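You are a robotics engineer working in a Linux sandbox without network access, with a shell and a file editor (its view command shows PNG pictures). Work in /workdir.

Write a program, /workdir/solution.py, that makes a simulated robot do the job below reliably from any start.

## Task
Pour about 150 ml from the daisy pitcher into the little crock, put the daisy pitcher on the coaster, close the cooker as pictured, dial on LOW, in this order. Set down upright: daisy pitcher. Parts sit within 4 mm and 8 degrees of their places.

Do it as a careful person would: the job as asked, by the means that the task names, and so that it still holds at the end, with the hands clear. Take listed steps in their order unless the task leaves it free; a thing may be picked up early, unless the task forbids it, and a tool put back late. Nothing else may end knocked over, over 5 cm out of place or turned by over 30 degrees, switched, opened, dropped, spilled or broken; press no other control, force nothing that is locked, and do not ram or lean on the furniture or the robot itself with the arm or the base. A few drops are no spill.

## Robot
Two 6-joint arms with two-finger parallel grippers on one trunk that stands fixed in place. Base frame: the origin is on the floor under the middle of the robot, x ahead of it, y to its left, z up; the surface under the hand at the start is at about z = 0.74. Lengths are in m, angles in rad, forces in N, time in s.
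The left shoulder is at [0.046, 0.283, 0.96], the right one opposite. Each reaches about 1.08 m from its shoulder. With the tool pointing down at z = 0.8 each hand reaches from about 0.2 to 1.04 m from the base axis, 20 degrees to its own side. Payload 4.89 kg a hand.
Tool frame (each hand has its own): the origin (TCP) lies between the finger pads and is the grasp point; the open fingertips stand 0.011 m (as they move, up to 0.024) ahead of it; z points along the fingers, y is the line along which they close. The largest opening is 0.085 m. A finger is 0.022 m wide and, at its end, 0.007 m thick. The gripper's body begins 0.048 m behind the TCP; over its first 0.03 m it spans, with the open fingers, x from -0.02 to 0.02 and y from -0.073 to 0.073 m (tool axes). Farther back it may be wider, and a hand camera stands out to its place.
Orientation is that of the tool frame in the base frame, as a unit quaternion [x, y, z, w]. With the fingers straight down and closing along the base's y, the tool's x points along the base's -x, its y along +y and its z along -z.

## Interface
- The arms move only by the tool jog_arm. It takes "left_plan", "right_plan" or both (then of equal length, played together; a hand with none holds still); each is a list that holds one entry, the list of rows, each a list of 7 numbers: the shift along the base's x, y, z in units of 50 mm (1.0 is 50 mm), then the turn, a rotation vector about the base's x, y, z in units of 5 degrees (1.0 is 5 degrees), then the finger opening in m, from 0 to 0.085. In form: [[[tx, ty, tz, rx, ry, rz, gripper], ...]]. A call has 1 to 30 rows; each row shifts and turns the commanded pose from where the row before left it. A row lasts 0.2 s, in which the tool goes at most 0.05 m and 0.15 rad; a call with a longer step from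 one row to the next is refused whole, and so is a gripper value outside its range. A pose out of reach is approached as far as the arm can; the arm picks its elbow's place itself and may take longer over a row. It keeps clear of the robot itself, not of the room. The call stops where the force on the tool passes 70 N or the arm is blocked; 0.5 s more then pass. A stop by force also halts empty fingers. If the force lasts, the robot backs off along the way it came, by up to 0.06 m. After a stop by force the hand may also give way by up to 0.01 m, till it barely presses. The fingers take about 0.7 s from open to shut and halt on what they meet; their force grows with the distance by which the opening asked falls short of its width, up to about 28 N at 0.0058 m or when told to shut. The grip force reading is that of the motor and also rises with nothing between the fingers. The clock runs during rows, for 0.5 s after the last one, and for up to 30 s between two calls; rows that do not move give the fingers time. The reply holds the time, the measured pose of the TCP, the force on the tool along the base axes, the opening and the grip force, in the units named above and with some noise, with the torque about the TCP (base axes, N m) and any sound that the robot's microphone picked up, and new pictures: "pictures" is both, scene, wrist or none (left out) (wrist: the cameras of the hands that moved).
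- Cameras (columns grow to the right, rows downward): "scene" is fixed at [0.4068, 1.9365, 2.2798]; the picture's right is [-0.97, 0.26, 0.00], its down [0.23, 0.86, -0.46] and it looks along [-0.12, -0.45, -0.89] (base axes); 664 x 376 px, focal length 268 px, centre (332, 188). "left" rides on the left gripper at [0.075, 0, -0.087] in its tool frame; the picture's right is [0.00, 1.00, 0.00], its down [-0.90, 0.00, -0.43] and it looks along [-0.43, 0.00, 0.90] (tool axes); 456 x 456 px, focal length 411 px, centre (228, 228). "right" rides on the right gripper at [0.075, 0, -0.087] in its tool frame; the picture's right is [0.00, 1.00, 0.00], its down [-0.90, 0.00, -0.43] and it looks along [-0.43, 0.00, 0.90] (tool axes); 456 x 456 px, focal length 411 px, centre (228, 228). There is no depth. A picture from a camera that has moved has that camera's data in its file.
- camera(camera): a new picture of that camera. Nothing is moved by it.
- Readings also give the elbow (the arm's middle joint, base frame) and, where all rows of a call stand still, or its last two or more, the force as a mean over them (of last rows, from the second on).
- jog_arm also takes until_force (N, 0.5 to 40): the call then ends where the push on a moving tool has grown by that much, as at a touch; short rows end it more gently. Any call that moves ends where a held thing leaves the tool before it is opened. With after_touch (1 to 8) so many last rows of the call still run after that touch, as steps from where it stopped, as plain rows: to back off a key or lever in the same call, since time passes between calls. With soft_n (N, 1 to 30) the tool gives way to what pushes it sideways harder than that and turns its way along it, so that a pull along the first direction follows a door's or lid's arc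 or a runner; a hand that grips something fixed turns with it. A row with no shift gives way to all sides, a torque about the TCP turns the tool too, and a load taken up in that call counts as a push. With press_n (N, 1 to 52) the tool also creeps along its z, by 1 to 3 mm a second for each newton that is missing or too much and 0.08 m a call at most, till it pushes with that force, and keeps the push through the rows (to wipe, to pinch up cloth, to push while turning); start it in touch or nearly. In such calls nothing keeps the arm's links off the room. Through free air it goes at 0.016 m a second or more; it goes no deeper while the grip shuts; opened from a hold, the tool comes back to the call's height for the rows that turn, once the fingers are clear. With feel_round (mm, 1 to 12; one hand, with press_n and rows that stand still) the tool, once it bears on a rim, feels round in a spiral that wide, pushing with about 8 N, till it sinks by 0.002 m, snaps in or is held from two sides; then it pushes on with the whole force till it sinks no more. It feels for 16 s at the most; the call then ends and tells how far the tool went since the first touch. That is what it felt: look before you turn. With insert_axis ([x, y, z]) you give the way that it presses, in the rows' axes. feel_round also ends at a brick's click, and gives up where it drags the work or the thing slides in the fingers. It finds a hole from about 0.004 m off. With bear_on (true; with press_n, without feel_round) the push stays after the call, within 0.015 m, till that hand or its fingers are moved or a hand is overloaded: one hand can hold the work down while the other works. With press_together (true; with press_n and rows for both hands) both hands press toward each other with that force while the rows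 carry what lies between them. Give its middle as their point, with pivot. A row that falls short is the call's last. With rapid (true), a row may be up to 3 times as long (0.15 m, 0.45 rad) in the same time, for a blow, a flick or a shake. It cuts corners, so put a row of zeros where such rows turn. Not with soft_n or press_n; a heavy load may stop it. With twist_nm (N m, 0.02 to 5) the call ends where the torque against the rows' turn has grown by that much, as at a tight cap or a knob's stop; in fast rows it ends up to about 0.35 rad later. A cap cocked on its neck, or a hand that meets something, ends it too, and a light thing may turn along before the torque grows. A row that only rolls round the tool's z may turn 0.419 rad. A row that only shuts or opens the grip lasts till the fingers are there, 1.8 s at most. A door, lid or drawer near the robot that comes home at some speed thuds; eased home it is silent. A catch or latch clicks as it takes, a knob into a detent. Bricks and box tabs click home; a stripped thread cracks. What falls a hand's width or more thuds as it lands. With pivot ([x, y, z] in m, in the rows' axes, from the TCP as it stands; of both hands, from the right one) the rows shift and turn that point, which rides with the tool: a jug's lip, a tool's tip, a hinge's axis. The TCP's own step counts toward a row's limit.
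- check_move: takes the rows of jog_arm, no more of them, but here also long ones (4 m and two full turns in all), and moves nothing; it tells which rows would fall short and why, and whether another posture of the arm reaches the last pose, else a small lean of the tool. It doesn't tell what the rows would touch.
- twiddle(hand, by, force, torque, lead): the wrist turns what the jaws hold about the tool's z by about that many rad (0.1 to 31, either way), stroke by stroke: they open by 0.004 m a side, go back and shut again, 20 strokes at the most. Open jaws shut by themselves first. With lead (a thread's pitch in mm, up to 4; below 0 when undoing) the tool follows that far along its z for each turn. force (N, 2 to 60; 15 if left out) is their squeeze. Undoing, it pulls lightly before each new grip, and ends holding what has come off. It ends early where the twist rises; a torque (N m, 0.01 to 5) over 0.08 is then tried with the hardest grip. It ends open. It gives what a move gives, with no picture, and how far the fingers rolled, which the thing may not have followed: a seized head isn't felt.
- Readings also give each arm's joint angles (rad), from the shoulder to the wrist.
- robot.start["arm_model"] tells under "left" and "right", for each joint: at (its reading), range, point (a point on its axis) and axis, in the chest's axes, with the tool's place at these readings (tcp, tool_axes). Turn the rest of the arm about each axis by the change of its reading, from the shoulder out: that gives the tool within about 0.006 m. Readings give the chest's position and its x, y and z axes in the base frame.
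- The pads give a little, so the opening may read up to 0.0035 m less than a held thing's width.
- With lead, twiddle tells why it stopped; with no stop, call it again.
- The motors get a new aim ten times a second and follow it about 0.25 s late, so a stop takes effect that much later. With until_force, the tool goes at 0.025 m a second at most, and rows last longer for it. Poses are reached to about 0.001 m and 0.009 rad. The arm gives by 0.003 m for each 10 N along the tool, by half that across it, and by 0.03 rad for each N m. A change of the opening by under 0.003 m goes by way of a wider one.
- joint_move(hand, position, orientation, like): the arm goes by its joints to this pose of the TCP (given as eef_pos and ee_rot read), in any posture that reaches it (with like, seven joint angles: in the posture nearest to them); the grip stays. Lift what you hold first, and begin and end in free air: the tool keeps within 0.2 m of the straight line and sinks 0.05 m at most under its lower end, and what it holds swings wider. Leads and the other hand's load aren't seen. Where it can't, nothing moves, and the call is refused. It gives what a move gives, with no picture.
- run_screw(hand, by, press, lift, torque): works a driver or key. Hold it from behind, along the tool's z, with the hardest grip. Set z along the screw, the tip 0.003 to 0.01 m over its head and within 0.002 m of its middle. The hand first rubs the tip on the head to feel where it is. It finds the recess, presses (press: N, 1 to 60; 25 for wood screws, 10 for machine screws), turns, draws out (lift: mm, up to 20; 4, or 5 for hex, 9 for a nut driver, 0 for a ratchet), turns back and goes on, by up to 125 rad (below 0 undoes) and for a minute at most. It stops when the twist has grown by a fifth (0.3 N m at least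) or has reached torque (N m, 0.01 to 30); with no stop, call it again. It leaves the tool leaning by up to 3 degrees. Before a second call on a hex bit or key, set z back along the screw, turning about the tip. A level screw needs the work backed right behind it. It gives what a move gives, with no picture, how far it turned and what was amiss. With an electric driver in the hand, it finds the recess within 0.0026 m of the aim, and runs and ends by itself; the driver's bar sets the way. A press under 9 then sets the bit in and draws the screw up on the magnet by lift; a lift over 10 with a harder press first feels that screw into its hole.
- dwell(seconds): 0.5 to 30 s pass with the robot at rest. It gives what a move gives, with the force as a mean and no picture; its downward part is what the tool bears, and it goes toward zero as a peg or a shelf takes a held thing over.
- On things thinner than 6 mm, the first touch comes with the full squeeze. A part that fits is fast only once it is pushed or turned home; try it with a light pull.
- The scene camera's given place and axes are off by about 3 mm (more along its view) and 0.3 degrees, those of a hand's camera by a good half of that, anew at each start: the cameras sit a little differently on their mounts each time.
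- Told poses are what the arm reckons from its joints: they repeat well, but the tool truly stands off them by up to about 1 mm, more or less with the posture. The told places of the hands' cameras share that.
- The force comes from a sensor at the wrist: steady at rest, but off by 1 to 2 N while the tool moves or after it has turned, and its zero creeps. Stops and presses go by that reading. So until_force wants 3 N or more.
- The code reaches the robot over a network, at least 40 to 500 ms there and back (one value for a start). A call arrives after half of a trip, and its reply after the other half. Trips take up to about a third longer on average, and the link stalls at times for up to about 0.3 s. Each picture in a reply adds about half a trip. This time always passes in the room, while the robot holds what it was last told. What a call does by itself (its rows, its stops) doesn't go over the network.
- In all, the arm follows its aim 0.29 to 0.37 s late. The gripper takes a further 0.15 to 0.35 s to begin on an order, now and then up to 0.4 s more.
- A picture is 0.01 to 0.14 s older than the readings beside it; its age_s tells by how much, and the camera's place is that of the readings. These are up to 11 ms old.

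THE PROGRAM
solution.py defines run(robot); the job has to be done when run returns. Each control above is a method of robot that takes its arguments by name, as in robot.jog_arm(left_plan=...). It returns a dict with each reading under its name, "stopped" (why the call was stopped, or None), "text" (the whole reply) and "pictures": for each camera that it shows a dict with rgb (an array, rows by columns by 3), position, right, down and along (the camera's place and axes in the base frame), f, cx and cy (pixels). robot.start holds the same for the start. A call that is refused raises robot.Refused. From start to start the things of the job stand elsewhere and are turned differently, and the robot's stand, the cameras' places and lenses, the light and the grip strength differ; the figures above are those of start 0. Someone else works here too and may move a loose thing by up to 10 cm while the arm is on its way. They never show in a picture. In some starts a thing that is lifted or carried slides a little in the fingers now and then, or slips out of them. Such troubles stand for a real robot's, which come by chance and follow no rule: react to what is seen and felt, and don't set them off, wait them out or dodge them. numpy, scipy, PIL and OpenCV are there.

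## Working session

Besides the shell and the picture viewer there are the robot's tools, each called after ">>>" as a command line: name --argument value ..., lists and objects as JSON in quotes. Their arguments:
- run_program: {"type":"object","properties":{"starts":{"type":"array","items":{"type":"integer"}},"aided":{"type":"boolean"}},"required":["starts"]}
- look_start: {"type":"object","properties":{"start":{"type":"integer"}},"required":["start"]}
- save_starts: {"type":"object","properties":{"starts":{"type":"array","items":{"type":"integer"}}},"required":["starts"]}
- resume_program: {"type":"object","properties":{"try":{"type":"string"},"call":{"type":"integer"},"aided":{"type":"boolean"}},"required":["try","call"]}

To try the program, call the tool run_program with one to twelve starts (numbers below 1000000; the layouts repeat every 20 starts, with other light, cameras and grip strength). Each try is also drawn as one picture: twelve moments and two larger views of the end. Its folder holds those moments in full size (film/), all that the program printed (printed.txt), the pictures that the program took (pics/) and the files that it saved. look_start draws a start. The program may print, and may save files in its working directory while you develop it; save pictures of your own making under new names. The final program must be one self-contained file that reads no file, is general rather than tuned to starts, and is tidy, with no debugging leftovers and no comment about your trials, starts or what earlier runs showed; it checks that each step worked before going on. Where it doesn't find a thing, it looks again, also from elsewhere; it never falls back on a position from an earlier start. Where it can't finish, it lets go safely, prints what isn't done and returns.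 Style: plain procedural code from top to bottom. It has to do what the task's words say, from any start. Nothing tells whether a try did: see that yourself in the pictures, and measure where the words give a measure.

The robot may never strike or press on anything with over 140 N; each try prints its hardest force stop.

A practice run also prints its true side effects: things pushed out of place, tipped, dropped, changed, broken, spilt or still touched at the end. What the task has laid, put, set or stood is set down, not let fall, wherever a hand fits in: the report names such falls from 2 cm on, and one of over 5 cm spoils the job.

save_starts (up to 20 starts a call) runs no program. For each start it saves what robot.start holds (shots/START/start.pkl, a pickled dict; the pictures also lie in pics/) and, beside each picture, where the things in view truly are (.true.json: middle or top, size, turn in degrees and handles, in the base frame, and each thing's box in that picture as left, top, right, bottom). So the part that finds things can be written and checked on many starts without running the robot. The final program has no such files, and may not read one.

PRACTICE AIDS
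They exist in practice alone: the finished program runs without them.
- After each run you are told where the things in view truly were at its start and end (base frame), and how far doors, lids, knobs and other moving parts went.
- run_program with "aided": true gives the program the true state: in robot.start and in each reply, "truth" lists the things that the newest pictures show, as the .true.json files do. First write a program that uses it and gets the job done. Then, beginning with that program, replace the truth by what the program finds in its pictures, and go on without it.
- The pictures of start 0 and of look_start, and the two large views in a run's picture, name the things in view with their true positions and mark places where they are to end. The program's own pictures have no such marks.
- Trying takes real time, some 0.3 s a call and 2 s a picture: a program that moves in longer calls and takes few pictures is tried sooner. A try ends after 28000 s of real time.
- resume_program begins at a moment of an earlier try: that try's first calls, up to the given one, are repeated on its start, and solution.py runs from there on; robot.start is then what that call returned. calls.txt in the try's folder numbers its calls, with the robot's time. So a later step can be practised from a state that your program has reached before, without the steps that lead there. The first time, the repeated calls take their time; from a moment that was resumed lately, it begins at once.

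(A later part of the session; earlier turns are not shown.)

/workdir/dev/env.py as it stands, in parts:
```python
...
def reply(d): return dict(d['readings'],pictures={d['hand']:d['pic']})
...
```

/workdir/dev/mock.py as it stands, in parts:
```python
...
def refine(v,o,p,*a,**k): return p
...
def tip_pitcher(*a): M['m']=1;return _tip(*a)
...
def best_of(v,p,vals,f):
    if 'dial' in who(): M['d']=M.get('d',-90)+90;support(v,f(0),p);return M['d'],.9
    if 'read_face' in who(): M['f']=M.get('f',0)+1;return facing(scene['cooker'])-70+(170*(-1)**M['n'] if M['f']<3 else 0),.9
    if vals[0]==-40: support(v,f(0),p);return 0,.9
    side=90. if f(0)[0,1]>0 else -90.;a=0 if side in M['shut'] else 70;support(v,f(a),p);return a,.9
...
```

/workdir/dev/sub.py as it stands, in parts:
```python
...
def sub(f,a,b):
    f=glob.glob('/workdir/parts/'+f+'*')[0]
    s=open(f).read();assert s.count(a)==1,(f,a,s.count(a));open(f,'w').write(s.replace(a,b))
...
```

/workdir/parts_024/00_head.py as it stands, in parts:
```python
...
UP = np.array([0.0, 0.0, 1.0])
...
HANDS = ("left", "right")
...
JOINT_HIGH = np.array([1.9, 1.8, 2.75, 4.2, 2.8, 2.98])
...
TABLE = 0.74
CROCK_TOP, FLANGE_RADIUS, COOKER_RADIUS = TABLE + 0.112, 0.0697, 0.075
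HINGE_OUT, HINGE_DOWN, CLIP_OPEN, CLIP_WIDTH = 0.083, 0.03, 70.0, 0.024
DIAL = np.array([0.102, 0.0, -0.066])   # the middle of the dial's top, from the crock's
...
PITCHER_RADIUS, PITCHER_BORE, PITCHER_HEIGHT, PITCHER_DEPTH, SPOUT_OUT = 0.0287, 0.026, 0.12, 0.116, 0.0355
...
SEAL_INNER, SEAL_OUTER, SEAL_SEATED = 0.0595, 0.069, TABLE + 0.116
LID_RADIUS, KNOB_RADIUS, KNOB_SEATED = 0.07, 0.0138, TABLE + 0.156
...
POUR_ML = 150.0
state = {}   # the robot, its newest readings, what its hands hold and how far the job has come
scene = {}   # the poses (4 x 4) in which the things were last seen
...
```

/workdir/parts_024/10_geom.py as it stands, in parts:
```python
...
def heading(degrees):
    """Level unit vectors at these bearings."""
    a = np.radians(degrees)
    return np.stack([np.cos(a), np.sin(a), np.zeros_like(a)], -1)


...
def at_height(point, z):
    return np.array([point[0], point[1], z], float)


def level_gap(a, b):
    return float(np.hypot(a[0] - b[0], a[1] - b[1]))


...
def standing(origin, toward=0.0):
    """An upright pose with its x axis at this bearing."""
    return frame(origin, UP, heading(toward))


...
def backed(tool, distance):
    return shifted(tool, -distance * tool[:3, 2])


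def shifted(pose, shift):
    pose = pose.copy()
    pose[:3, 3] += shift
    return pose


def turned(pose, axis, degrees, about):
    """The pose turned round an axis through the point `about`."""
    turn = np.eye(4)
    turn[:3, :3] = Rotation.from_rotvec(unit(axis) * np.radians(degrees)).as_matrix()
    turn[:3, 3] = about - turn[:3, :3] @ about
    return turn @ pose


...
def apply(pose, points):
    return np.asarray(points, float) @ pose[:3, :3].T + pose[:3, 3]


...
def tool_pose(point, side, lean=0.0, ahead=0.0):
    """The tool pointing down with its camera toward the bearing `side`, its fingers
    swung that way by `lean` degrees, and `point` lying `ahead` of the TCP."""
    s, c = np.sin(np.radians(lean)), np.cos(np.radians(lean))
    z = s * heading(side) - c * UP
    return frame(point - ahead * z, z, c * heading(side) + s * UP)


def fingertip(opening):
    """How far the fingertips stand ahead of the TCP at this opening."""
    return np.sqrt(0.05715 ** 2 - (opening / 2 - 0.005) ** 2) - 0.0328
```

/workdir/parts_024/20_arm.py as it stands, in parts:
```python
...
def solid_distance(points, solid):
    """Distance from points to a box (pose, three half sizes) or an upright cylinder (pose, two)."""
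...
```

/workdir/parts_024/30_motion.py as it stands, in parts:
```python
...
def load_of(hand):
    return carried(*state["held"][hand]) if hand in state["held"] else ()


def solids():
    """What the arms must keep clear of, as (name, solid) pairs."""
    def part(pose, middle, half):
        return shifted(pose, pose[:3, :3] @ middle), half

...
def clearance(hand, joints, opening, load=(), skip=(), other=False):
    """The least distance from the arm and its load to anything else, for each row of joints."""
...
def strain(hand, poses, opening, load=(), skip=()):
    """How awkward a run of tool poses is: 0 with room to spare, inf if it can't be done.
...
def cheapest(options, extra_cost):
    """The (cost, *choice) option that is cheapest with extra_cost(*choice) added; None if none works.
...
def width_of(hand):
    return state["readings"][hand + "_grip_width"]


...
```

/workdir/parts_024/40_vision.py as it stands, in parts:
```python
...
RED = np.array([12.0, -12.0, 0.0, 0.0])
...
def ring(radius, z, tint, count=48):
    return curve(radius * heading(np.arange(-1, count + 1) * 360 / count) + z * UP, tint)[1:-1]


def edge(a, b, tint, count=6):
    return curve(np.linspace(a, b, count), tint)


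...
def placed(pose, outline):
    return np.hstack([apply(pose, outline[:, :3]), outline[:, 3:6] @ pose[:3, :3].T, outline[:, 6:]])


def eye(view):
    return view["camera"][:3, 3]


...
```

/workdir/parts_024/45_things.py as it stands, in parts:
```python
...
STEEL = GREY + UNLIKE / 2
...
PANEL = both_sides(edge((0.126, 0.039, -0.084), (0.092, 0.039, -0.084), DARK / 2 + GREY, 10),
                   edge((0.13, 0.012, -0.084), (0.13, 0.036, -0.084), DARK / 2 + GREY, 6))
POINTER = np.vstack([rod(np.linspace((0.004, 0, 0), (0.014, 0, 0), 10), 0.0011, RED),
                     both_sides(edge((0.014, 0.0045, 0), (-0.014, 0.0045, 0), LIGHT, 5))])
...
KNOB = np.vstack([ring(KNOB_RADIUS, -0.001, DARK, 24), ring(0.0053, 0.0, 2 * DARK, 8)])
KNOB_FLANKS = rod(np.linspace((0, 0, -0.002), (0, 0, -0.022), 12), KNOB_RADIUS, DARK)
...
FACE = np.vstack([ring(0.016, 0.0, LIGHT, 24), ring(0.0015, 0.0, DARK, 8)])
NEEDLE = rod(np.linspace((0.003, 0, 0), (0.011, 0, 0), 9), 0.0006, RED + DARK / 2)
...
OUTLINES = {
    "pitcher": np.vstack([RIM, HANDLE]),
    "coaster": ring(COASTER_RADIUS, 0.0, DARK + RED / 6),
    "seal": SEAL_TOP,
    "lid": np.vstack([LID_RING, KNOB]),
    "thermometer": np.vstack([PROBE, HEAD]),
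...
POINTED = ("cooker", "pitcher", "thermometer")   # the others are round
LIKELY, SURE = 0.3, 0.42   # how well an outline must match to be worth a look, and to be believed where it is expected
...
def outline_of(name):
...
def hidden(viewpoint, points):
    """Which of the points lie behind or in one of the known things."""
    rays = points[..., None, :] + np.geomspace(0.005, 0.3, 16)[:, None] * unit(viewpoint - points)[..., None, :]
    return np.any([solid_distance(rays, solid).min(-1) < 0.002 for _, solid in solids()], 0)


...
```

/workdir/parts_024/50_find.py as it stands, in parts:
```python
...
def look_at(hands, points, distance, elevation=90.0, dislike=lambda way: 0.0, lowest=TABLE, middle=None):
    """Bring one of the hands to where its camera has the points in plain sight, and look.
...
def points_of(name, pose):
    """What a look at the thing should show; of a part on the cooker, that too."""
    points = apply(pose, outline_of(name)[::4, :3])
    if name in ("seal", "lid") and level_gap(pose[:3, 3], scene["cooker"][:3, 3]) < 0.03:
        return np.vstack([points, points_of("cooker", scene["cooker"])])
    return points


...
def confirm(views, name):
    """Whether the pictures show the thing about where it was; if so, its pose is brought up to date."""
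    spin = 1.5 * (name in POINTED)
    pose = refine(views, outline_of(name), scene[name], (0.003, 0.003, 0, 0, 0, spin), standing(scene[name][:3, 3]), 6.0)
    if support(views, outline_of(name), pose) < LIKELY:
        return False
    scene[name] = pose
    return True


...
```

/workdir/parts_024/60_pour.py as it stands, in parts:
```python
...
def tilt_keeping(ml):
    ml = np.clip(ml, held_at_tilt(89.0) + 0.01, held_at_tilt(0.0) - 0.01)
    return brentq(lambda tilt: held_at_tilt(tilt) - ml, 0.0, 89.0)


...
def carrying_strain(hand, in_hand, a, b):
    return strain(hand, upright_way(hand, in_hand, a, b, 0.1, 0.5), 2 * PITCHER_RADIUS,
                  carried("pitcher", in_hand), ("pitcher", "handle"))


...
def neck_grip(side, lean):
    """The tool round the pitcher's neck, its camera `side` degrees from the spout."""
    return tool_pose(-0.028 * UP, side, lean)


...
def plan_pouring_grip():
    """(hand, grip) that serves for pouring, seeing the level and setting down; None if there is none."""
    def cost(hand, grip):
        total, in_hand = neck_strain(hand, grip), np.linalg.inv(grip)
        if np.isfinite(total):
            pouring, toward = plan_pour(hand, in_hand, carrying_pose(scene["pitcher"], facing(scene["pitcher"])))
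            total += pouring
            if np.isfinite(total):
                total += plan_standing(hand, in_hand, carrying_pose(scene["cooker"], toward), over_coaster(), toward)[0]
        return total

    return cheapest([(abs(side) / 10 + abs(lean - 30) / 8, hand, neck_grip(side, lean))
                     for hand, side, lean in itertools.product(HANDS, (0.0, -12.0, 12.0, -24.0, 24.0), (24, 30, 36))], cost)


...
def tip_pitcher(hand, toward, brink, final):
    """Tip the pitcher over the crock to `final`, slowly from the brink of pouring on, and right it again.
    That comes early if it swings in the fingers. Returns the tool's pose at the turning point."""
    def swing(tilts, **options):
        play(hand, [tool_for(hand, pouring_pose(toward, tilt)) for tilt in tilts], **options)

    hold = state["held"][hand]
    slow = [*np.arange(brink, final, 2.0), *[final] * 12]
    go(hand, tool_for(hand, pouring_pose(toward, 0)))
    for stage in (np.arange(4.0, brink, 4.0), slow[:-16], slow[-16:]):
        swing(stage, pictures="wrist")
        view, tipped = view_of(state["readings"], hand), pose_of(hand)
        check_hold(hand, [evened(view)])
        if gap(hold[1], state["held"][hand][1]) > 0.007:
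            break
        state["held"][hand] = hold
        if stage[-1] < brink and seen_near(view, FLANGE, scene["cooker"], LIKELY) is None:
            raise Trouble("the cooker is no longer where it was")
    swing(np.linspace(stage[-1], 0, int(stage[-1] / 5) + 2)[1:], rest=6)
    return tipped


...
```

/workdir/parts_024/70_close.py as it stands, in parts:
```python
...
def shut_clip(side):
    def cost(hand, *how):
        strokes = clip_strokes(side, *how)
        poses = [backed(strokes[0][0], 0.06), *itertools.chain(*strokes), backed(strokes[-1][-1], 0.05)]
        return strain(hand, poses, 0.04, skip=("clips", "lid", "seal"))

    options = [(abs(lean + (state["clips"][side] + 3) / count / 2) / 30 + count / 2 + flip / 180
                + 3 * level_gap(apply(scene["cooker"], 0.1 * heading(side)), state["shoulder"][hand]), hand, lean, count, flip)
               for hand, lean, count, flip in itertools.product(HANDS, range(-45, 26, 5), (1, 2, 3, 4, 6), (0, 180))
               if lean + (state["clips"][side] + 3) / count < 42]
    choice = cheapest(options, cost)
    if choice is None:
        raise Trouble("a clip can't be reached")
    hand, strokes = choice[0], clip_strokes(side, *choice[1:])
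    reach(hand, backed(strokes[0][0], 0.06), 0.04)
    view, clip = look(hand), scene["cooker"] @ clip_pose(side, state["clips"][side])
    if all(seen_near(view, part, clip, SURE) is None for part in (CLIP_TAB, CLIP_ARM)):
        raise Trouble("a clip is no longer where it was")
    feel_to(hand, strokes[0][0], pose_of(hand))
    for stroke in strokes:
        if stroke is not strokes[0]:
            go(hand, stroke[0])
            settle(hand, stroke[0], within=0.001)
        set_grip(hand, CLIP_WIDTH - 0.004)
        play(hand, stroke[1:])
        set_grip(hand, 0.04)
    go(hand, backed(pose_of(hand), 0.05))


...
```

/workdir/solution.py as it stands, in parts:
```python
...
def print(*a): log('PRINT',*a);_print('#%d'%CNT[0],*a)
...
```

```bash
cd /workdir && cat parts/45_things.py; cat build.sh; cat dev/sub.py
```

```text
# ---------------------------------------------------------------- what the things look like

def spout_flare(around):
    return 0.0064 * np.exp(-(around / 19.2) ** 2)


def pitcher_rim(radius, tint, step=10.0):
    around = np.arange(step / 2 - 180, 180, step)
    return curve((radius + spout_flare(around[:, None])) * heading(around), tint)


def head_rim(x):
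    arc = HEAD_RADIUS * heading(np.sign(x) * np.linspace(-50, 50, 9))
    return curve(arc[:, ::-1] + (x, 0, 0), STEEL)


STEEL = GREY + UNLIKE / 2
FLANGE = ring(FLANGE_RADIUS, -0.004, DARK)
PANEL = both_sides(edge((0.126, 0.039, -0.084), (0.092, 0.039, -0.084), DARK / 2 + GREY, 10),
                   edge((0.13, 0.012, -0.084), (0.13, 0.036, -0.084), DARK / 2 + GREY, 6))
POINTER = np.vstack([rod(np.linspace((0.004, 0, 0), (0.014, 0, 0), 10), 0.0011, RED),
                     both_sides(edge((0.014, 0.0045, 0), (-0.014, 0.0045, 0), LIGHT, 5))])
CLIP_HOOK = both_sides(edge((-0.0235, 0.01, 0.044), (-0.0235, 0.002, 0.044), DARK, 3),
                       edge((0.0015, 0.002, 0.046), (0.0015, 0.01, 0.046), DARK, 3),
                       edge((0.015, 0.002, 0.046), (0.015, 0.01, 0.046), GREY, 3),
                       edge((0.014, 0.011, 0.046), (0.004, 0.011, 0.046), GREY, 4),
                       edge((-0.002, 0.012, 0.046), (-0.02, 0.012, 0.046), DARK, 3))
CLIP_ARM = both_sides(edge((-0.002, 0.012, 0.042), (-0.002, 0.012, 0.014), DARK / 2 + GREY, 7),
                      edge((-0.023, 0.002, 0.046), (-0.023, 0.01, 0.046), DARK / 2 + GREY, 3))
CLIP_TAB = both_sides(edge((0.014, 0.011, 0.046), (0.003, 0.011, 0.046), LIGHT + GREY, 5),
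                      edge((0.015, 0.002, 0.045), (0.015, 0.009, 0.045), LIGHT + GREY, 4),
                      edge((0.0015, 0.009, 0.046), (0.0015, 0.002, 0.046), LIGHT + GREY, 4))
RIM = np.vstack([pitcher_rim(PITCHER_BORE, LIGHT), pitcher_rim(PITCHER_RADIUS, (DARK - RED) / 2)])
MOUTH = pitcher_rim(PITCHER_BORE, 0.42 * LIGHT + 0.32 * RED, 4.0)
SHORE = ring(PITCHER_BORE, 0.0, 4 * UNLIKE, 72)
HANDLE = rod(np.linspace((-0.035, 0, -0.021), (-0.054, 0, -0.026), 12), 0.005, RED)
SEAL_TOP, SEAL_FOOT = (np.vstack([ring(SEAL_OUTER, z, RED / 2), ring(SEAL_INNER, z, -RED / 2)]) for z in (-0.0005, -0.0075))
SEAL_BODY = rod((SEAL_INNER + SEAL_OUTER) / 2 * heading(np.arange(0.0, 360.0, 7.5)) - 0.004 * UP, 0.0052, RED / 2)
COLLAR = ring(SEAL_INNER, -0.0005, GREY + DARK / 2)
LID_RING = np.vstack([ring(LID_RADIUS, -0.0397, GREY), ring(0.048, -0.037, UNLIKE, 24)])
KNOB = np.vstack([ring(KNOB_RADIUS, -0.001, DARK, 24), ring(0.0053, 0.0, 2 * DARK, 8)])
KNOB_FLANKS = rod(np.linspace((0, 0, -0.002), (0, 0, -0.022), 12), KNOB_RADIUS, DARK)
PROBE = np.vstack([rod(np.linspace((0.016, 0, 0), (0.104, 0, 0), 16), 0.002, STEEL + DARK / 4),
                   rod(np.linspace((-0.004, 0, 0), (0.004, 0, 0), 4), HEAD_RADIUS, UNLIKE)])
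UPRIGHT_STEM = rod(np.linspace((0.016, 0, 0), (0.104, 0, 0), 24), 0.0019, DARK / 2 + UNLIKE)
HEAD = np.vstack([head_rim(-HEAD_THICKNESS / 2), head_rim(HEAD_THICKNESS / 2)])
FACE = np.vstack([ring(0.016, 0.0, LIGHT, 24), ring(0.0015, 0.0, DARK, 8)])
NEEDLE = rod(np.linspace((0.003, 0, 0), (0.011, 0, 0), 9), 0.0006, RED + DARK / 2)
BOARD = np.vstack([ring(0.0025, 0.0, DARK, 12)] + [
    edge((*a, -0.045), (*b, -0.045), LIGHT + UNLIKE, 8)
    for a, b in (((0.02, -0.039), (0.2, -0.039)), ((0.2, 0.13), (-0.03, 0.13)), ((-0.038, 0.125), (-0.038, 0.03)))])
LYING = turned(np.eye(4), heading(90.0), 8.0, np.zeros(3))   # the thermometer on its head and its tip
LEAFLET = both_sides(edge((0, 0.01, 0.002), (0, 0.21, 0.002), GREY, 10), edge((0, 0.215, 0), (-0.085, 0.215, 0.16), GREY, 6))
OUTLINES = {
    "pitcher": np.vstack([RIM, HANDLE]),
    "coaster": ring(COASTER_RADIUS, 0.0, DARK + RED / 6),
    "seal": SEAL_TOP,
    "lid": np.vstack([LID_RING, KNOB]),
    "thermometer": np.vstack([PROBE, HEAD]),
}

# For each thing: a round mark to search for, the heights at which it may lie, the play that it has
# in height and in tilt, the distance for a close look, and how well that look must match it.
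SEARCH = {
    "cooker": (ring(0.071, 0.0, DARK / 4 + UNLIKE / 2, 20), [CROCK_TOP], 0.0, 0.0, 0.28, 0.45),
    "pitcher": (ring(PITCHER_BORE, 0.0, GREY, 16), [TABLE + PITCHER_HEIGHT], 0.002, 0.0, 0.21, 0.62),
    "coaster": (ring(COASTER_RADIUS, 0.0, DARK, 20), [COASTER_TOP], 0.0, 0.0, 0.33, 0.62),
    "seal": (OUTLINES["seal"][::4], [TABLE + 0.024, SEAL_SEATED], 0.01, 3.0, 0.28, 0.55),
    "lid": (LID_RING[:48:2], [TABLE + 0.058, KNOB_SEATED], 0.006, 6.0, 0.22, 0.5),
    "thermometer": (ring(0.011, 0.008, GREY, 12), [TABLE + 0.02], 0.0, 0.0, 0.26, 0.62),
}
# For each thing that is carried: what shows of it then, and by about how much (three lengths, three
# angles; y is across the pads, z is the thing's) it sits askew when it is held snugly and when it has slid.
HELD = {
    "pitcher": (MOUTH, (0.001, 0.0005, 0.001, 0, 0, 1.5), (0.003, 0.0002, 0.004, 0, 4, 1)),
    "seal": (np.vstack([SEAL_TOP, SEAL_FOOT]), (0.001, 0.0003, 0.001, 0, 0, 0), (0.003, 0, 0.002, 1, 4, 0.5)),
    "lid": (np.vstack([ring(LID_RADIUS, -0.0397, STEEL), KNOB, KNOB_FLANKS]), (0.001, 0.0003, 0.001, 0, 0, 0), (0.003, 0, 0.003, 1, 4, 0)),
    "thermometer": (UPRIGHT_STEM, (0, 0.0003, 0.001, 0, 1.2, 0.7), (0, 0.0005, 0.003, 0, 4, 2)),
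}
POINTED = ("cooker", "pitcher", "thermometer")   # the others are round
LIKELY, SURE = 0.3, 0.42   # how well an outline must match to be worth a look, and to be believed where it is expected


def clip_outline(side, angle):
    """What shows of a clip from above."""
    return placed(clip_pose(side, angle), CLIP_ARM if angle > 50 else CLIP_HOOK)


def seat(height, toward=0.0):
    """An upright pose over the middle of the crock."""
    return standing(at_height(scene["cooker"][:3, 3], height), toward)


def knob_is_covered():
    return "thermometer" in scene and scene["thermometer"][2, 3] > KNOB_SEATED


def outline_of(name):
    if name == "lid" and knob_is_covered():
        return LID_RING
    if name != "cooker":
        return OUTLINES[name]
    clips = [clip_outline(side, angle) for side, angle in state["clips"].items()]
    return np.vstack([PANEL, *clips] + [FLANGE] * (not state["covered"]))


def likeness(view, name, pose):
    """How sure the picture is of the thing at this pose. The part that matches worst counts extra."""
    if name == "thermometer":   # its head looks thicker where a sliver of a face shows
        merits = [match([view], part, [shifted(pose, out * pose[:3, 0]) for out in np.linspace(0, play, 4)], 2.8).max()
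                  for part, play in ((PROBE[:16], 0), (PROBE[16:32], 0), (HEAD[:9], -0.003), (HEAD[9:], 0.003))]
    elif name == "lid" and not knob_is_covered():
        merits = [match([view], part, pose)[0] for part in (LID_RING, KNOB)]
    else:
        merits = match([view], outline_of(name), pose)
    return (min(merits) + np.mean(merits)) / 2


def hidden(viewpoint, points):
    """Which of the points lie behind or in one of the known things."""
    rays = points[..., None, :] + np.geomspace(0.005, 0.3, 16)[:, None] * unit(viewpoint - points)[..., None, :]
    return np.any([solid_distance(rays, solid).min(-1) < 0.002 for _, solid in solids()], 0)


def screened(viewpoint, points, hand):
    """Which of the points lie behind this arm or what it holds."""
    centres, radii = arm_balls(hand, joints_of(hand), width_of(hand), load_of(hand))
    rays, offsets = points - viewpoint, centres[0] - viewpoint
    along = np.clip(rays @ offsets.T / (rays ** 2).sum(1, keepdims=True), 0, 1)
    return (np.linalg.norm(offsets - along[..., None] * rays[:, None], axis=-1) < radii).any(1)


def uncluttered(view, height):
    """The view with the pink checked cloth masked, and all that the known things cover of the level at this height."""
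    red, green, blue, mask = np.moveaxis(view["colours"], -1, 0)
    rows, columns = mask.shape
    pixels = np.stack(np.meshgrid(np.arange(1.5, columns, 4), np.arange(1.5, rows, 4)), -1)
    free = cv2.resize(np.float32(~hidden(eye(view), on_level(view, pixels, height))), (columns, rows))
    pink = np.float32((red > green) & (blue > 1.3 * green) & (blue > 0.5))
    cloth = cv2.GaussianBlur(pink, (0, 0), 0.012 * view["f"] / (eye(view)[2] - TABLE)) > 0.1
    return dict(view, colours=np.dstack([red, green, blue, mask * free * ~cloth]))


def sight(whole, name):
    """(likeness, pose) of what looks most like the thing in this picture."""
    mark, heights, rise, tilt = SEARCH[name][:4]
    outline, found = outline_of(name), []
    slim, spin = name == "thermometer", 3.5 * (name in POINTED)
    rows, columns = whole["colours"].shape[:2]
    pixels = np.stack(np.meshgrid(np.arange(0, columns, 4), np.arange(0, rows, 4)), -1)
    spins = np.array([standing(np.zeros(3), turn) for turn in np.arange(0.0, 360.0, 3.0 if name in POINTED else 360.0)])
    for height in heights:
        view = uncluttered(whole, height + 0.01)
        poses = np.tile(np.eye(4), (*pixels.shape[:2], 1, 1))
        poses[..., :3, 3] = on_level(view, pixels, height)
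        blur = 0.007 * view["f"] / (eye(view)[2] - height) if slim else 4.0
        merit = match([view], mark, poses, blur).reshape(pixels.shape[:2])
        peaks = merit == ndimage.maximum_filter(merit, 9)
        places = poses[peaks][np.argsort(-merit[peaks])[:40 if slim else 3]]
        for pose in sorted(places, key=lambda place: -match([view], outline, place @ spins, 4.0).max())[:10]:
            for spread in ((0.005, 0.005, rise / 2, 0, 0, spin), (0.002, 0.002, rise, 0, 0, spin)):
                options = standing(pose[:3, 3]) @ spins @ (LYING if slim else np.eye(4))
                pose = options[np.argmax(match([view], outline, options, 4.0))]
                pose = refine([view], outline, pose, spread, standing(pose[:3, 3]))
            found.append((likeness(view, name, pose), pose))
            if tilt:
                pivot = standing(apply(pose, mark[:, :3].mean(0)))
                pose = refine([view], outline, pose, (0.003, 0.003, rise / 2, tilt, tilt, 0), pivot, 10.0, 18)
                found.append((likeness(view, name, pose) - 0.04, pose))
    if name == "seal":   # in the lamp's glare, only its edge against the crock's dark collar may show
        pose = refine([whole], COLLAR, seat(SEAL_SEATED), (0.003, 0.003, 0, 0, 0, 0))
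        found.append((match([whole], COLLAR, pose)[0] - 0.15, pose))
    return max(found, key=lambda option: option[0])


#!/bin/bash
cd /workdir; cat parts/*.py "$@" > solution.py; python3 -m py_compile solution.py
import glob,re
def sub(f,a,b):
    f=glob.glob('/workdir/parts/'+f+'*')[0]
    s=open(f).read();assert s.count(a)==1,(f,a,s.count(a));open(f,'w').write(s.replace(a,b))
def fn(f,name,new):
    f=glob.glob('/workdir/parts/'+f+'*')[0]
    s=open(f).read();m=re.search(r'^def %s\(.*?\n(\n\n|\Z)'%name,s,re.S|re.M);assert m,name
    open(f,'w').write(s[:m.start()]+(new+m.group(1) if new else '')+s[m.end():])
```

```bash
cd /workdir && ./build.sh && (python3 -m pyflakes solution.py 2>&1 | head; awk 'length>120 {print FILENAME": "FNR": "length}' parts/*.py | wc -l; awk 'length>120 {print FILENAME":"FNR":"length": "$0}' parts/*.py); python3 - <<'E'
import re,ast
s=open('/workdir/solution.py').read()
t=ast.parse(s)
names=[]
for n in t.body:
    if isinstance(n,(ast.FunctionDef,ast.ClassDef)): names.append(n.name)
    if isinstance(n,ast.Assign):
        for x in ast.walk(n.targets[0]):
            if isinstance(x,ast.Name): names.append(x.id)
for n in names:
    c=len(re.findall(r'\b'+n+r'\b',s))
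    if c<2: print('unused',n)
E
```

```text
python3.13: No module named pyflakes
32
parts/30_motion.py:10:124:     "pitcher": [("pitcher", (0, 0, -0.06), (PITCHER_RADIUS, 0.06)), ("handle", (-0.044, 0, -0.053), (0.017, 0.005, 0.036))],
parts/30_motion.py:14:126:     "thermometer": [("thermometer", (0, 0, 0), (0.006, 0.016, 0.016)), ("thermometer", (0.056, 0, 0), (0.055, 0.002, 0.002))],
parts/30_motion.py:60:124:         found.append(("leaflet", part(turned(foot, foot[:3, 1], -28, foot[:3, 3]), (-0.075, 0, 0.15), (0.08, 0.22, 0.155))))
parts/30_motion.py:211:121:     alone, shared = (clearance(hand, ends[1:], width_of(hand), load_of(hand), other=other)[0] for other in (False, True))
parts/30_motion.py:219:133:     roundabout = [list(np.clip(ends + chance.normal(0, wide, (2, 6)), JOINT_LOW, JOINT_HIGH)) for wide in np.linspace(0.1, 0.5, 100)]
parts/40_vision.py:122:123:     """A hand camera's picture: its colours as multiples of the wood's, and a mask that is 1 but for 0.5 on the fingers."""
parts/40_vision.py:130:123:     view = {"camera": tool @ state["mount"][hand], "tool": tool, "opening": reply[hand + "_grip_width"], "f": picture["f"],
parts/45_things.py:37:124: SEAL_TOP, SEAL_FOOT = (np.vstack([ring(SEAL_OUTER, z, RED / 2), ring(SEAL_INNER, z, -RED / 2)]) for z in (-0.0005, -0.0075))
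parts/45_things.py:53:125: LEAFLET = both_sides(edge((0, 0.01, 0.002), (0, 0.21, 0.002), GREY, 10), edge((0, 0.215, 0), (-0.085, 0.215, 0.16), GREY, 6))
parts/45_things.py:77:139:     "lid": (np.vstack([ring(LID_RADIUS, -0.0397, STEEL), KNOB, KNOB_FLANKS]), (0.001, 0.0003, 0.001, 0, 0, 0), (0.003, 0, 0.003, 1, 4, 0)),
parts/50_find.py:24:126:         cost = abs(rise - elevation) / 10 + 8 * (farther - 1) + 12 * hidden(place, points + 0.008 * way).mean() + dislike(way)
parts/50_find.py:34:124:             options += [(cost + effort[i], hand, poses[i]) for i in np.flatnonzero((spare > 0) & (poses[:, 2, 3] > lowest))]
parts/50_find.py:55:134:     view = look_at(hands, at_height(place, CROCK_TOP + 0.01) + 0.08 * heading(np.arange(0.0, 360.0, 45.0)), 0.44, lowest=TABLE + 0.38)
parts/50_find.py:103:124:                 view = look_at(hands, points_of(name, guess), distance, elevation, lowest=guess[2, 3] + 0.08, middle=middle)
parts/50_find.py:120:121:     pose = refine(views, outline_of(name), scene[name], (0.003, 0.003, 0, 0, 0, spin), standing(scene[name][:3, 3]), 6.0)
parts/50_find.py:149:125:     spots = np.array(list(itertools.product(np.arange(-0.46, -0.12, 0.01), np.arange(-0.4, 0.4, 0.02), [TABLE - CROCK_TOP])))
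parts/50_find.py:188:135:     if any(solid_distance(place + np.outer([0.0, 0.05, 0.1], UP), solid).min() < 0.075 for name, solid in solids() if name != "table"):
parts/50_find.py:199:123:     shifts = sorted(itertools.product(np.arange(-0.4, 0.41, 0.04), np.arange(-0.4, 0.41, 0.04), [0.0]), key=np.linalg.norm)
parts/60_pour.py:45:134:     depths, slants = np.reshape(np.meshgrid(np.arange(0.01, PITCHER_DEPTH - 0.003, 0.0005), np.linspace(-0.04, 0.04, 21)), (2, -1, 1))
parts/60_pour.py:50:124:     return 1e6 * np.pi * PITCHER_BORE ** 2 * (PITCHER_DEPTH - depths[np.argmax(merit), 0]) if merit.max() > LIKELY else None
parts/60_pour.py:127:125:         total += carrying_strain(hand, in_hand, start, over) + carrying_strain(hand, in_hand, over, shifted(pose, 0.04 * UP))
parts/60_pour.py:163:124:                      for hand, side, lean in itertools.product(HANDS, (0.0, -12.0, 12.0, -24.0, 24.0), (24, 30, 36))], cost)
parts/60_pour.py:272:122:         tipped = tip_pitcher(hand, toward, max(tilt_keeping(full) - 12, 10.0), tilt_keeping(full - POUR_ML + 1) + farther)
parts/70_close.py:92:127:     turn, _ = best_of([view], scene["cooker"], np.arange(-40.0, 40.0), lambda turn: placed(standing(np.zeros(3), turn), PANEL))
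parts/70_close.py:108:124:         grip = tool_pose(apply(clip, [0.001, 0, 0.045]), out + flip, -lean if flip else lean, fingertip(CLIP_WIDTH) - 0.008)
parts/70_close.py:121:127:                 + 3 * level_gap(apply(scene["cooker"], 0.1 * heading(side)), state["shoulder"][hand]), hand, lean, count, flip)
parts/70_close.py:180:124:     second = look_at(HANDS, points_of("thermometer", pose), 0.24, 60.0, lambda way: 20 * max(0.0, 0.45 - abs(way @ across)))
parts/70_close.py:182:126:     scene["thermometer"] = refine(views, OUTLINES["thermometer"], pose, (0.002, 0.002, 0.005, 0, 4, 1.5), blur=8.0, rounds=24)
parts/70_close.py:245:122:     needle, merit = best_of([view], face, np.arange(0.0, 360.0), lambda turn: placed(standing(np.zeros(3), turn), NEEDLE))
parts/70_close.py:246:132:     state["face"] = refine([view], np.vstack([FACE, NEEDLE]), standing(face[:3, 3], needle), (0.0002, 0.0002, 0, 0, 0, 2), blur=1.5)
parts/70_close.py:311:122:         return strain(hand, [backed(poses[0], 0.05), *poses, backed(poses[-1], 0.05)], 0.05, skip=("knob", "thermometer"))
parts/70_close.py:341:131:     angle, merit = best_of([view], scene["cooker"], np.arange(-10.0, 190.0), lambda angle: placed(standing(DIAL, -angle), POINTER))
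```

```bash
cd /workdir && python3 - <<'E'
import sys; sys.path.insert(0,'dev')
from sub import *
sub('30','''    "pitcher": [("pitcher", (0, 0, -0.06), (PITCHER_RADIUS, 0.06)), ("handle", (-0.044, 0, -0.053), (0.017, 0.005, 0.036))],''',
'''    "pitcher": [("pitcher", (0, 0, -0.06), (PITCHER_RADIUS, 0.06)),
                ("handle", (-0.044, 0, -0.053), (0.017, 0.005, 0.036))],''')
sub('30','''    "thermometer": [("thermometer", (0, 0, 0), (0.006, 0.016, 0.016)), ("thermometer", (0.056, 0, 0), (0.055, 0.002, 0.002))],''',
'''    "thermometer": [("thermometer", (0, 0, 0), (0.006, 0.016, 0.016)),
                    ("thermometer", (0.056, 0, 0), (0.055, 0.002, 0.002))],''')
sub('30','''        found.append(("leaflet", part(turned(foot, foot[:3, 1], -28, foot[:3, 3]), (-0.075, 0, 0.15), (0.08, 0.22, 0.155))))''',
'''        leaning = turned(foot, foot[:3, 1], -28, foot[:3, 3])
        found.append(("leaflet", part(leaning, (-0.075, 0, 0.15), (0.08, 0.22, 0.155))))''')
sub('30','''    alone, shared = (clearance(hand, ends[1:], width_of(hand), load_of(hand), other=other)[0] for other in (False, True))''',
'''    alone = clearance(hand, ends[1:], width_of(hand), load_of(hand))[0]
    shared = clearance(hand, ends[1:], width_of(hand), load_of(hand), other=True)[0]''')
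sub('30','''JOINT_LOW, JOINT_HIGH)) for wide in np.linspace(0.1, 0.5, 100)]''','''JOINT_LOW, JOINT_HIGH))
                  for wide in np.linspace(0.1, 0.5, 100)]''')
sub('40','''"""A hand camera's picture: its colours as multiples of the wood's, and a mask that is 1 but for 0.5 on the fingers."""''',
'''"""A hand camera's picture: its colours as multiples of the wood's, and a mask (0.5 on the fingers, else 1)."""''')
sub('40','''"opening": reply[hand + "_grip_width"], "f": picture["f"],
            "centre"''','''"opening": reply[hand + "_grip_width"],
            "f": picture["f"], "centre"''')
sub('45','''ring(SEAL_INNER, z, -RED / 2)]) for z in (-0.0005, -0.0075))''','''ring(SEAL_INNER, z, -RED / 2)])
                       for z in (-0.0005, -0.0075))''')
sub('45','''GREY, 10), edge((0, 0.215, 0), (-0.085''','''GREY, 10),
                     edge((0, 0.215, 0), (-0.085''')
sub('45','''    "lid": (np.vstack([ring(LID_RADIUS, -0.0397, STEEL), KNOB, KNOB_FLANKS]), (0.001''','''    "lid": (HANGING_LID, (0.001''')
sub('45','''PROBE = np.vstack(''','''HANGING_LID = np.vstack([ring(LID_RADIUS, -0.0397, STEEL), KNOB, KNOB_FLANKS])
PROBE = np.vstack(''')
sub('45','''LIKELY, SURE = 0.3, 0.42   # how well an outline must match to be worth a look, and to be believed where it is expected''',
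'''FAINT, LIKELY, SURE = 0.2, 0.3, 0.42   # grades of how well an outline matches a picture''')
sub('50','''        cost = abs(rise - elevation) / 10 + 8 * (farther - 1) + 12 * hidden(place, points + 0.008 * way).mean() + dislike(way)''',
'''        unseen = hidden(place, points + 0.008 * way).mean()
        cost = abs(rise - elevation) / 10 + 8 * (farther - 1) + 12 * unseen + dislike(way)''')
sub('50','''            options += [(cost + effort[i], hand, poses[i]) for i in np.flatnonzero((spare > 0) & (poses[:, 2, 3] > lowest))]''',
'''            possible = np.flatnonzero((spare > 0) & (poses[:, 2, 3] > lowest))
            options += [(cost + effort[i], hand, poses[i]) for i in possible]''')
sub('50','''    view = look_at(hands, at_height(place, CROCK_TOP + 0.01) + 0.08 * heading(np.arange(0.0, 360.0, 45.0)), 0.44, lowest=TABLE + 0.38)''',
'''    points = at_height(place, CROCK_TOP + 0.01) + 0.08 * heading(np.arange(0.0, 360.0, 45.0))
    view = look_at(hands, points, 0.44, lowest=TABLE + 0.38)''')
sub('50','''                view = look_at(hands, points_of(name, guess), distance, elevation, lowest=guess[2, 3] + 0.08, middle=middle)''',
'''                view = look_at(hands, points_of(name, guess), distance, elevation,
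                               lowest=guess[2, 3] + 0.08, middle=middle)''')
sub('50','''    spin = 1.5 * (name in POINTED)
    pose = refine(views, outline_of(name), scene[name], (0.003, 0.003, 0, 0, 0, spin), standing(scene[name][:3, 3]), 6.0)''',
'''    spread = 0.003, 0.003, 0, 0, 0, 1.5 * (name in POINTED)
    pose = refine(views, outline_of(name), scene[name], spread, standing(scene[name][:3, 3]), 6.0)''')
sub('50','''    spots = np.array(list(itertools.product(np.arange(-0.46, -0.12, 0.01), np.arange(-0.4, 0.4, 0.02), [TABLE - CROCK_TOP])))''',
'''    spots = list(itertools.product(np.arange(-0.46, -0.12, 0.01), np.arange(-0.4, 0.4, 0.02), [TABLE - CROCK_TOP]))''')
sub('50','''    if any(solid_distance(place + np.outer([0.0, 0.05, 0.1], UP), solid).min() < 0.075 for name, solid in solids() if name != "table"):''',
'''    above = place + np.outer([0.0, 0.05, 0.1], UP)
    if any(solid_distance(above, solid).min() < 0.075 for name, solid in solids() if name != "table"):''')
sub('50','''    shifts = sorted(itertools.product(np.arange(-0.4, 0.41, 0.04), np.arange(-0.4, 0.41, 0.04), [0.0]), key=np.linalg.norm)''',
'''    steps = np.arange(-0.4, 0.41, 0.04)
    shifts = sorted(itertools.product(steps, steps, [0.0]), key=np.linalg.norm)''')
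sub('60','''    depths, slants = np.reshape(np.meshgrid(np.arange(0.01, PITCHER_DEPTH - 0.003, 0.0005), np.linspace(-0.04, 0.04, 21)), (2, -1, 1))''',
'''    levels = np.meshgrid(np.arange(0.01, PITCHER_DEPTH - 0.003, 0.0005), np.linspace(-0.04, 0.04, 21))
    depths, slants = np.reshape(levels, (2, -1, 1))''')
sub('60','''    return 1e6 * np.pi * PITCHER_BORE ** 2 * (PITCHER_DEPTH - depths[np.argmax(merit), 0]) if merit.max() > LIKELY else None''',
'''    height = PITCHER_DEPTH - depths[np.argmax(merit), 0]
    return 1e6 * np.pi * PITCHER_BORE ** 2 * height if merit.max() > LIKELY else None''')
sub('60','''        total += carrying_strain(hand, in_hand, start, over) + carrying_strain(hand, in_hand, over, shifted(pose, 0.04 * UP))''',
'''        total += carrying_strain(hand, in_hand, start, over)
        total += carrying_strain(hand, in_hand, over, shifted(pose, 0.04 * UP))''')
sub('60','''    return cheapest([(abs(side) / 10 + abs(lean - 30) / 8, hand, neck_grip(side, lean))
                     for hand, side, lean in itertools.product(HANDS, (0.0, -12.0, 12.0, -24.0, 24.0), (24, 30, 36))], cost)''',
'''    options = [(abs(side) / 10 + abs(lean - 30) / 8, hand, neck_grip(side, lean))
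               for hand, side, lean in itertools.product(HANDS, (0.0, -12.0, 12.0, -24.0, 24.0), (24, 30, 36))]
    return cheapest(options, cost)''')
sub('60','''        tipped = tip_pitcher(hand, toward, max(tilt_keeping(full) - 12, 10.0), tilt_keeping(full - POUR_ML + 1) + farther)''',
'''        brink, final = max(tilt_keeping(full) - 12, 10.0), tilt_keeping(full - POUR_ML + 1) + farther
        tipped = tip_pitcher(hand, toward, brink, final)''')
sub('60','''scene["cooker"], LIKELY) is None''','''scene["cooker"], FAINT) is None''')
sub('40','''def eye(view):''','''def spun(outline, degrees, origin=(0, 0, 0)):
    return placed(standing(origin, degrees), outline)


def eye(view):''')
sub('70','''lambda turn: placed(standing(np.zeros(3), turn), PANEL))''','''lambda turn: spun(PANEL, turn))''')
sub('70','''lambda turn: placed(standing(np.zeros(3), turn), NEEDLE))''','''lambda turn: spun(NEEDLE, turn))''')
sub('70','''    angle, merit = best_of([view], scene["cooker"], np.arange(-10.0, 190.0), lambda angle: placed(standing(DIAL, -angle), POINTER))''',
'''    angle, merit = best_of([view], scene["cooker"], np.arange(-10.0, 190.0), lambda angle: spun(POINTER, -angle, DIAL))''')
sub('70','''        grip = tool_pose(apply(clip, [0.001, 0, 0.045]), out + flip, -lean if flip else lean, fingertip(CLIP_WIDTH) - 0.008)''',
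'''        top = apply(clip, [0.001, 0, 0.045])
        grip = tool_pose(top, out + flip, -lean if flip else lean, fingertip(CLIP_WIDTH) - 0.008)''')
sub('70','''    options = [(abs(lean + (state["clips"][side] + 3) / count / 2) / 30 + count / 2 + flip / 180
                + 3 * level_gap(apply(scene["cooker"], 0.1 * heading(side)), state["shoulder"][hand]), hand, lean, count, flip)
               for hand, lean, count, flip in itertools.product(HANDS, range(-45, 26, 5), (1, 2, 3, 4, 6), (0, 180))
               if lean + (state["clips"][side] + 3) / count < 42]''',
'''    swing, place = state["clips"][side] + 3, apply(scene["cooker"], 0.1 * heading(side))
    options = [(abs(lean + swing / count / 2) / 30 + count / 2 + flip / 180
                + 3 * level_gap(place, state["shoulder"][hand]), hand, lean, count, flip)
               for hand, lean, count, flip in itertools.product(HANDS, range(-45, 26, 5), (1, 2, 3, 4, 6), (0, 180))
               if lean + swing / count < 42]''')
sub('70','''0.24, 60.0, lambda way: 20 * max(0.0, 0.45 - abs(way @ across)))''','''0.24, 60.0,
                     dislike=lambda way: 20 * max(0.0, 0.45 - abs(way @ across)))''')
sub('70','''    scene["thermometer"] = refine(views, OUTLINES["thermometer"], pose, (0.002, 0.002, 0.005, 0, 4, 1.5), blur=8.0, rounds=24)''',
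'''    spread = 0.002, 0.002, 0.005, 0, 4, 1.5
    scene["thermometer"] = refine(views, OUTLINES["thermometer"], pose, spread, blur=8.0, rounds=24)''')
sub('70','''    state["face"] = refine([view], np.vstack([FACE, NEEDLE]), standing(face[:3, 3], needle), (0.0002, 0.0002, 0, 0, 0, 2), blur=1.5)''',
'''    face = standing(face[:3, 3], needle)
    state["face"] = refine([view], np.vstack([FACE, NEEDLE]), face, (0.0002, 0.0002, 0, 0, 0, 2), blur=1.5)''')
sub('70','''        return strain(hand, [backed(poses[0], 0.05), *poses, backed(poses[-1], 0.05)], 0.05, skip=("knob", "thermometer"))''',
'''        way = [backed(poses[0], 0.05), *poses, backed(poses[-1], 0.05)]
        return strain(hand, way, 0.05, skip=("knob", "thermometer"))''')
E
./build.sh; awk 'length>120 {print FILENAME":"FNR":"length": "$0}' parts/*.py; cat dev/margins.py | head -40; grep -n "LIKELY\|seen_near" dev/trace.py dev/mock.py
```

```text
import sys,glob,re,collections,numpy as np
S=collections.defaultdict(list)
for f in sorted(glob.glob('/workdir/runs/%s*/log.txt'%sys.argv[1])):
    r=f.split('start')[1].split('/')[0];who='';last={}
    for l in open(f):
        w=l.split()
        if l.startswith('  .'):
            m=re.search(r'F\[(.*?)\] w(\S+) \S+ (\S+)',l);who=m.group(3);F=np.array(eval(m.group(1)));h=w[2][0]
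            if h in last and 'travel' not in who: S['F '+'>'.join(who.split('>')[:1]+who.split('>')[-2:])].append((-np.linalg.norm(F-last[h]),r+w[0]))
            last[h]=F;continue
        if len(w)<4: continue
        top=who.split('>')[0];k=None
        ctx=top+':'+([x for x in ('take','watch','aim_at_knob','inspect_cooker') if x in who]+[''])[0]
        if w[2]=='sight' and 'overview' not in who and 'find>look_at' in who: k,v='sight %s %s'%(w[3],top!='survey'),float(w[4])
        if w[2]=='confirm': k,v='confirm %s %s'%(w[3],ctx),float(w[6])
        if w[2]=='support': k,v='support '+top,float(w[4])
        if w[2]=='best_of': k,v='best_of '+top,float(w[4])
        if w[2]=='lower': k,v='lower '+top,-abs(float(w[4]))
        if k: S[k].append((v,r+w[0]))
for k in sorted(S):
    v=sorted(S[k])
    if k[0]=='F' and v[0][0]>-8 or k.endswith('False'): continue
    print(k,'n%d med %.2f |'%(len(v),np.median([x[0] for x in v])),' '.join('%.2f(%s)'%x for x in v[:3]))
dev/trace.py:62:_hook('support',lambda r,b,*a:'%s %.2f'%(sys._getframe(2).f_code.co_name,r) if _who().endswith(('seen_near','look_at_dial')) else None)
```

```bash
cd /workdir && export OMP_NUM_THREADS=1 OPENBLAS_NUM_THREADS=1; cp -r parts parts_025; timeout 560 python3 dev/mock.py "range(20)" 2>&1 | tail -25; ./build.sh; grep -n "open(\|pickle\|truth\|import \|print(" solution.py; md5sum solution.py
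```

```text
8:import itertools
10:import cv2
11:import numpy as np
12:from scipy import ndimage
13:from scipy.optimize import brentq, least_squares
14:from scipy.spatial.transform import Rotation
1430:    print(f"Poured about {poured:.0f} ml.")
1906:            print(f"Trouble: {trouble}.")
1920:    print("Not done: " + "; ".join(undone) + "." if undone else "The job is done.")
5311c2d9da9f8282f3c2c39d74397e19  solution.py
```

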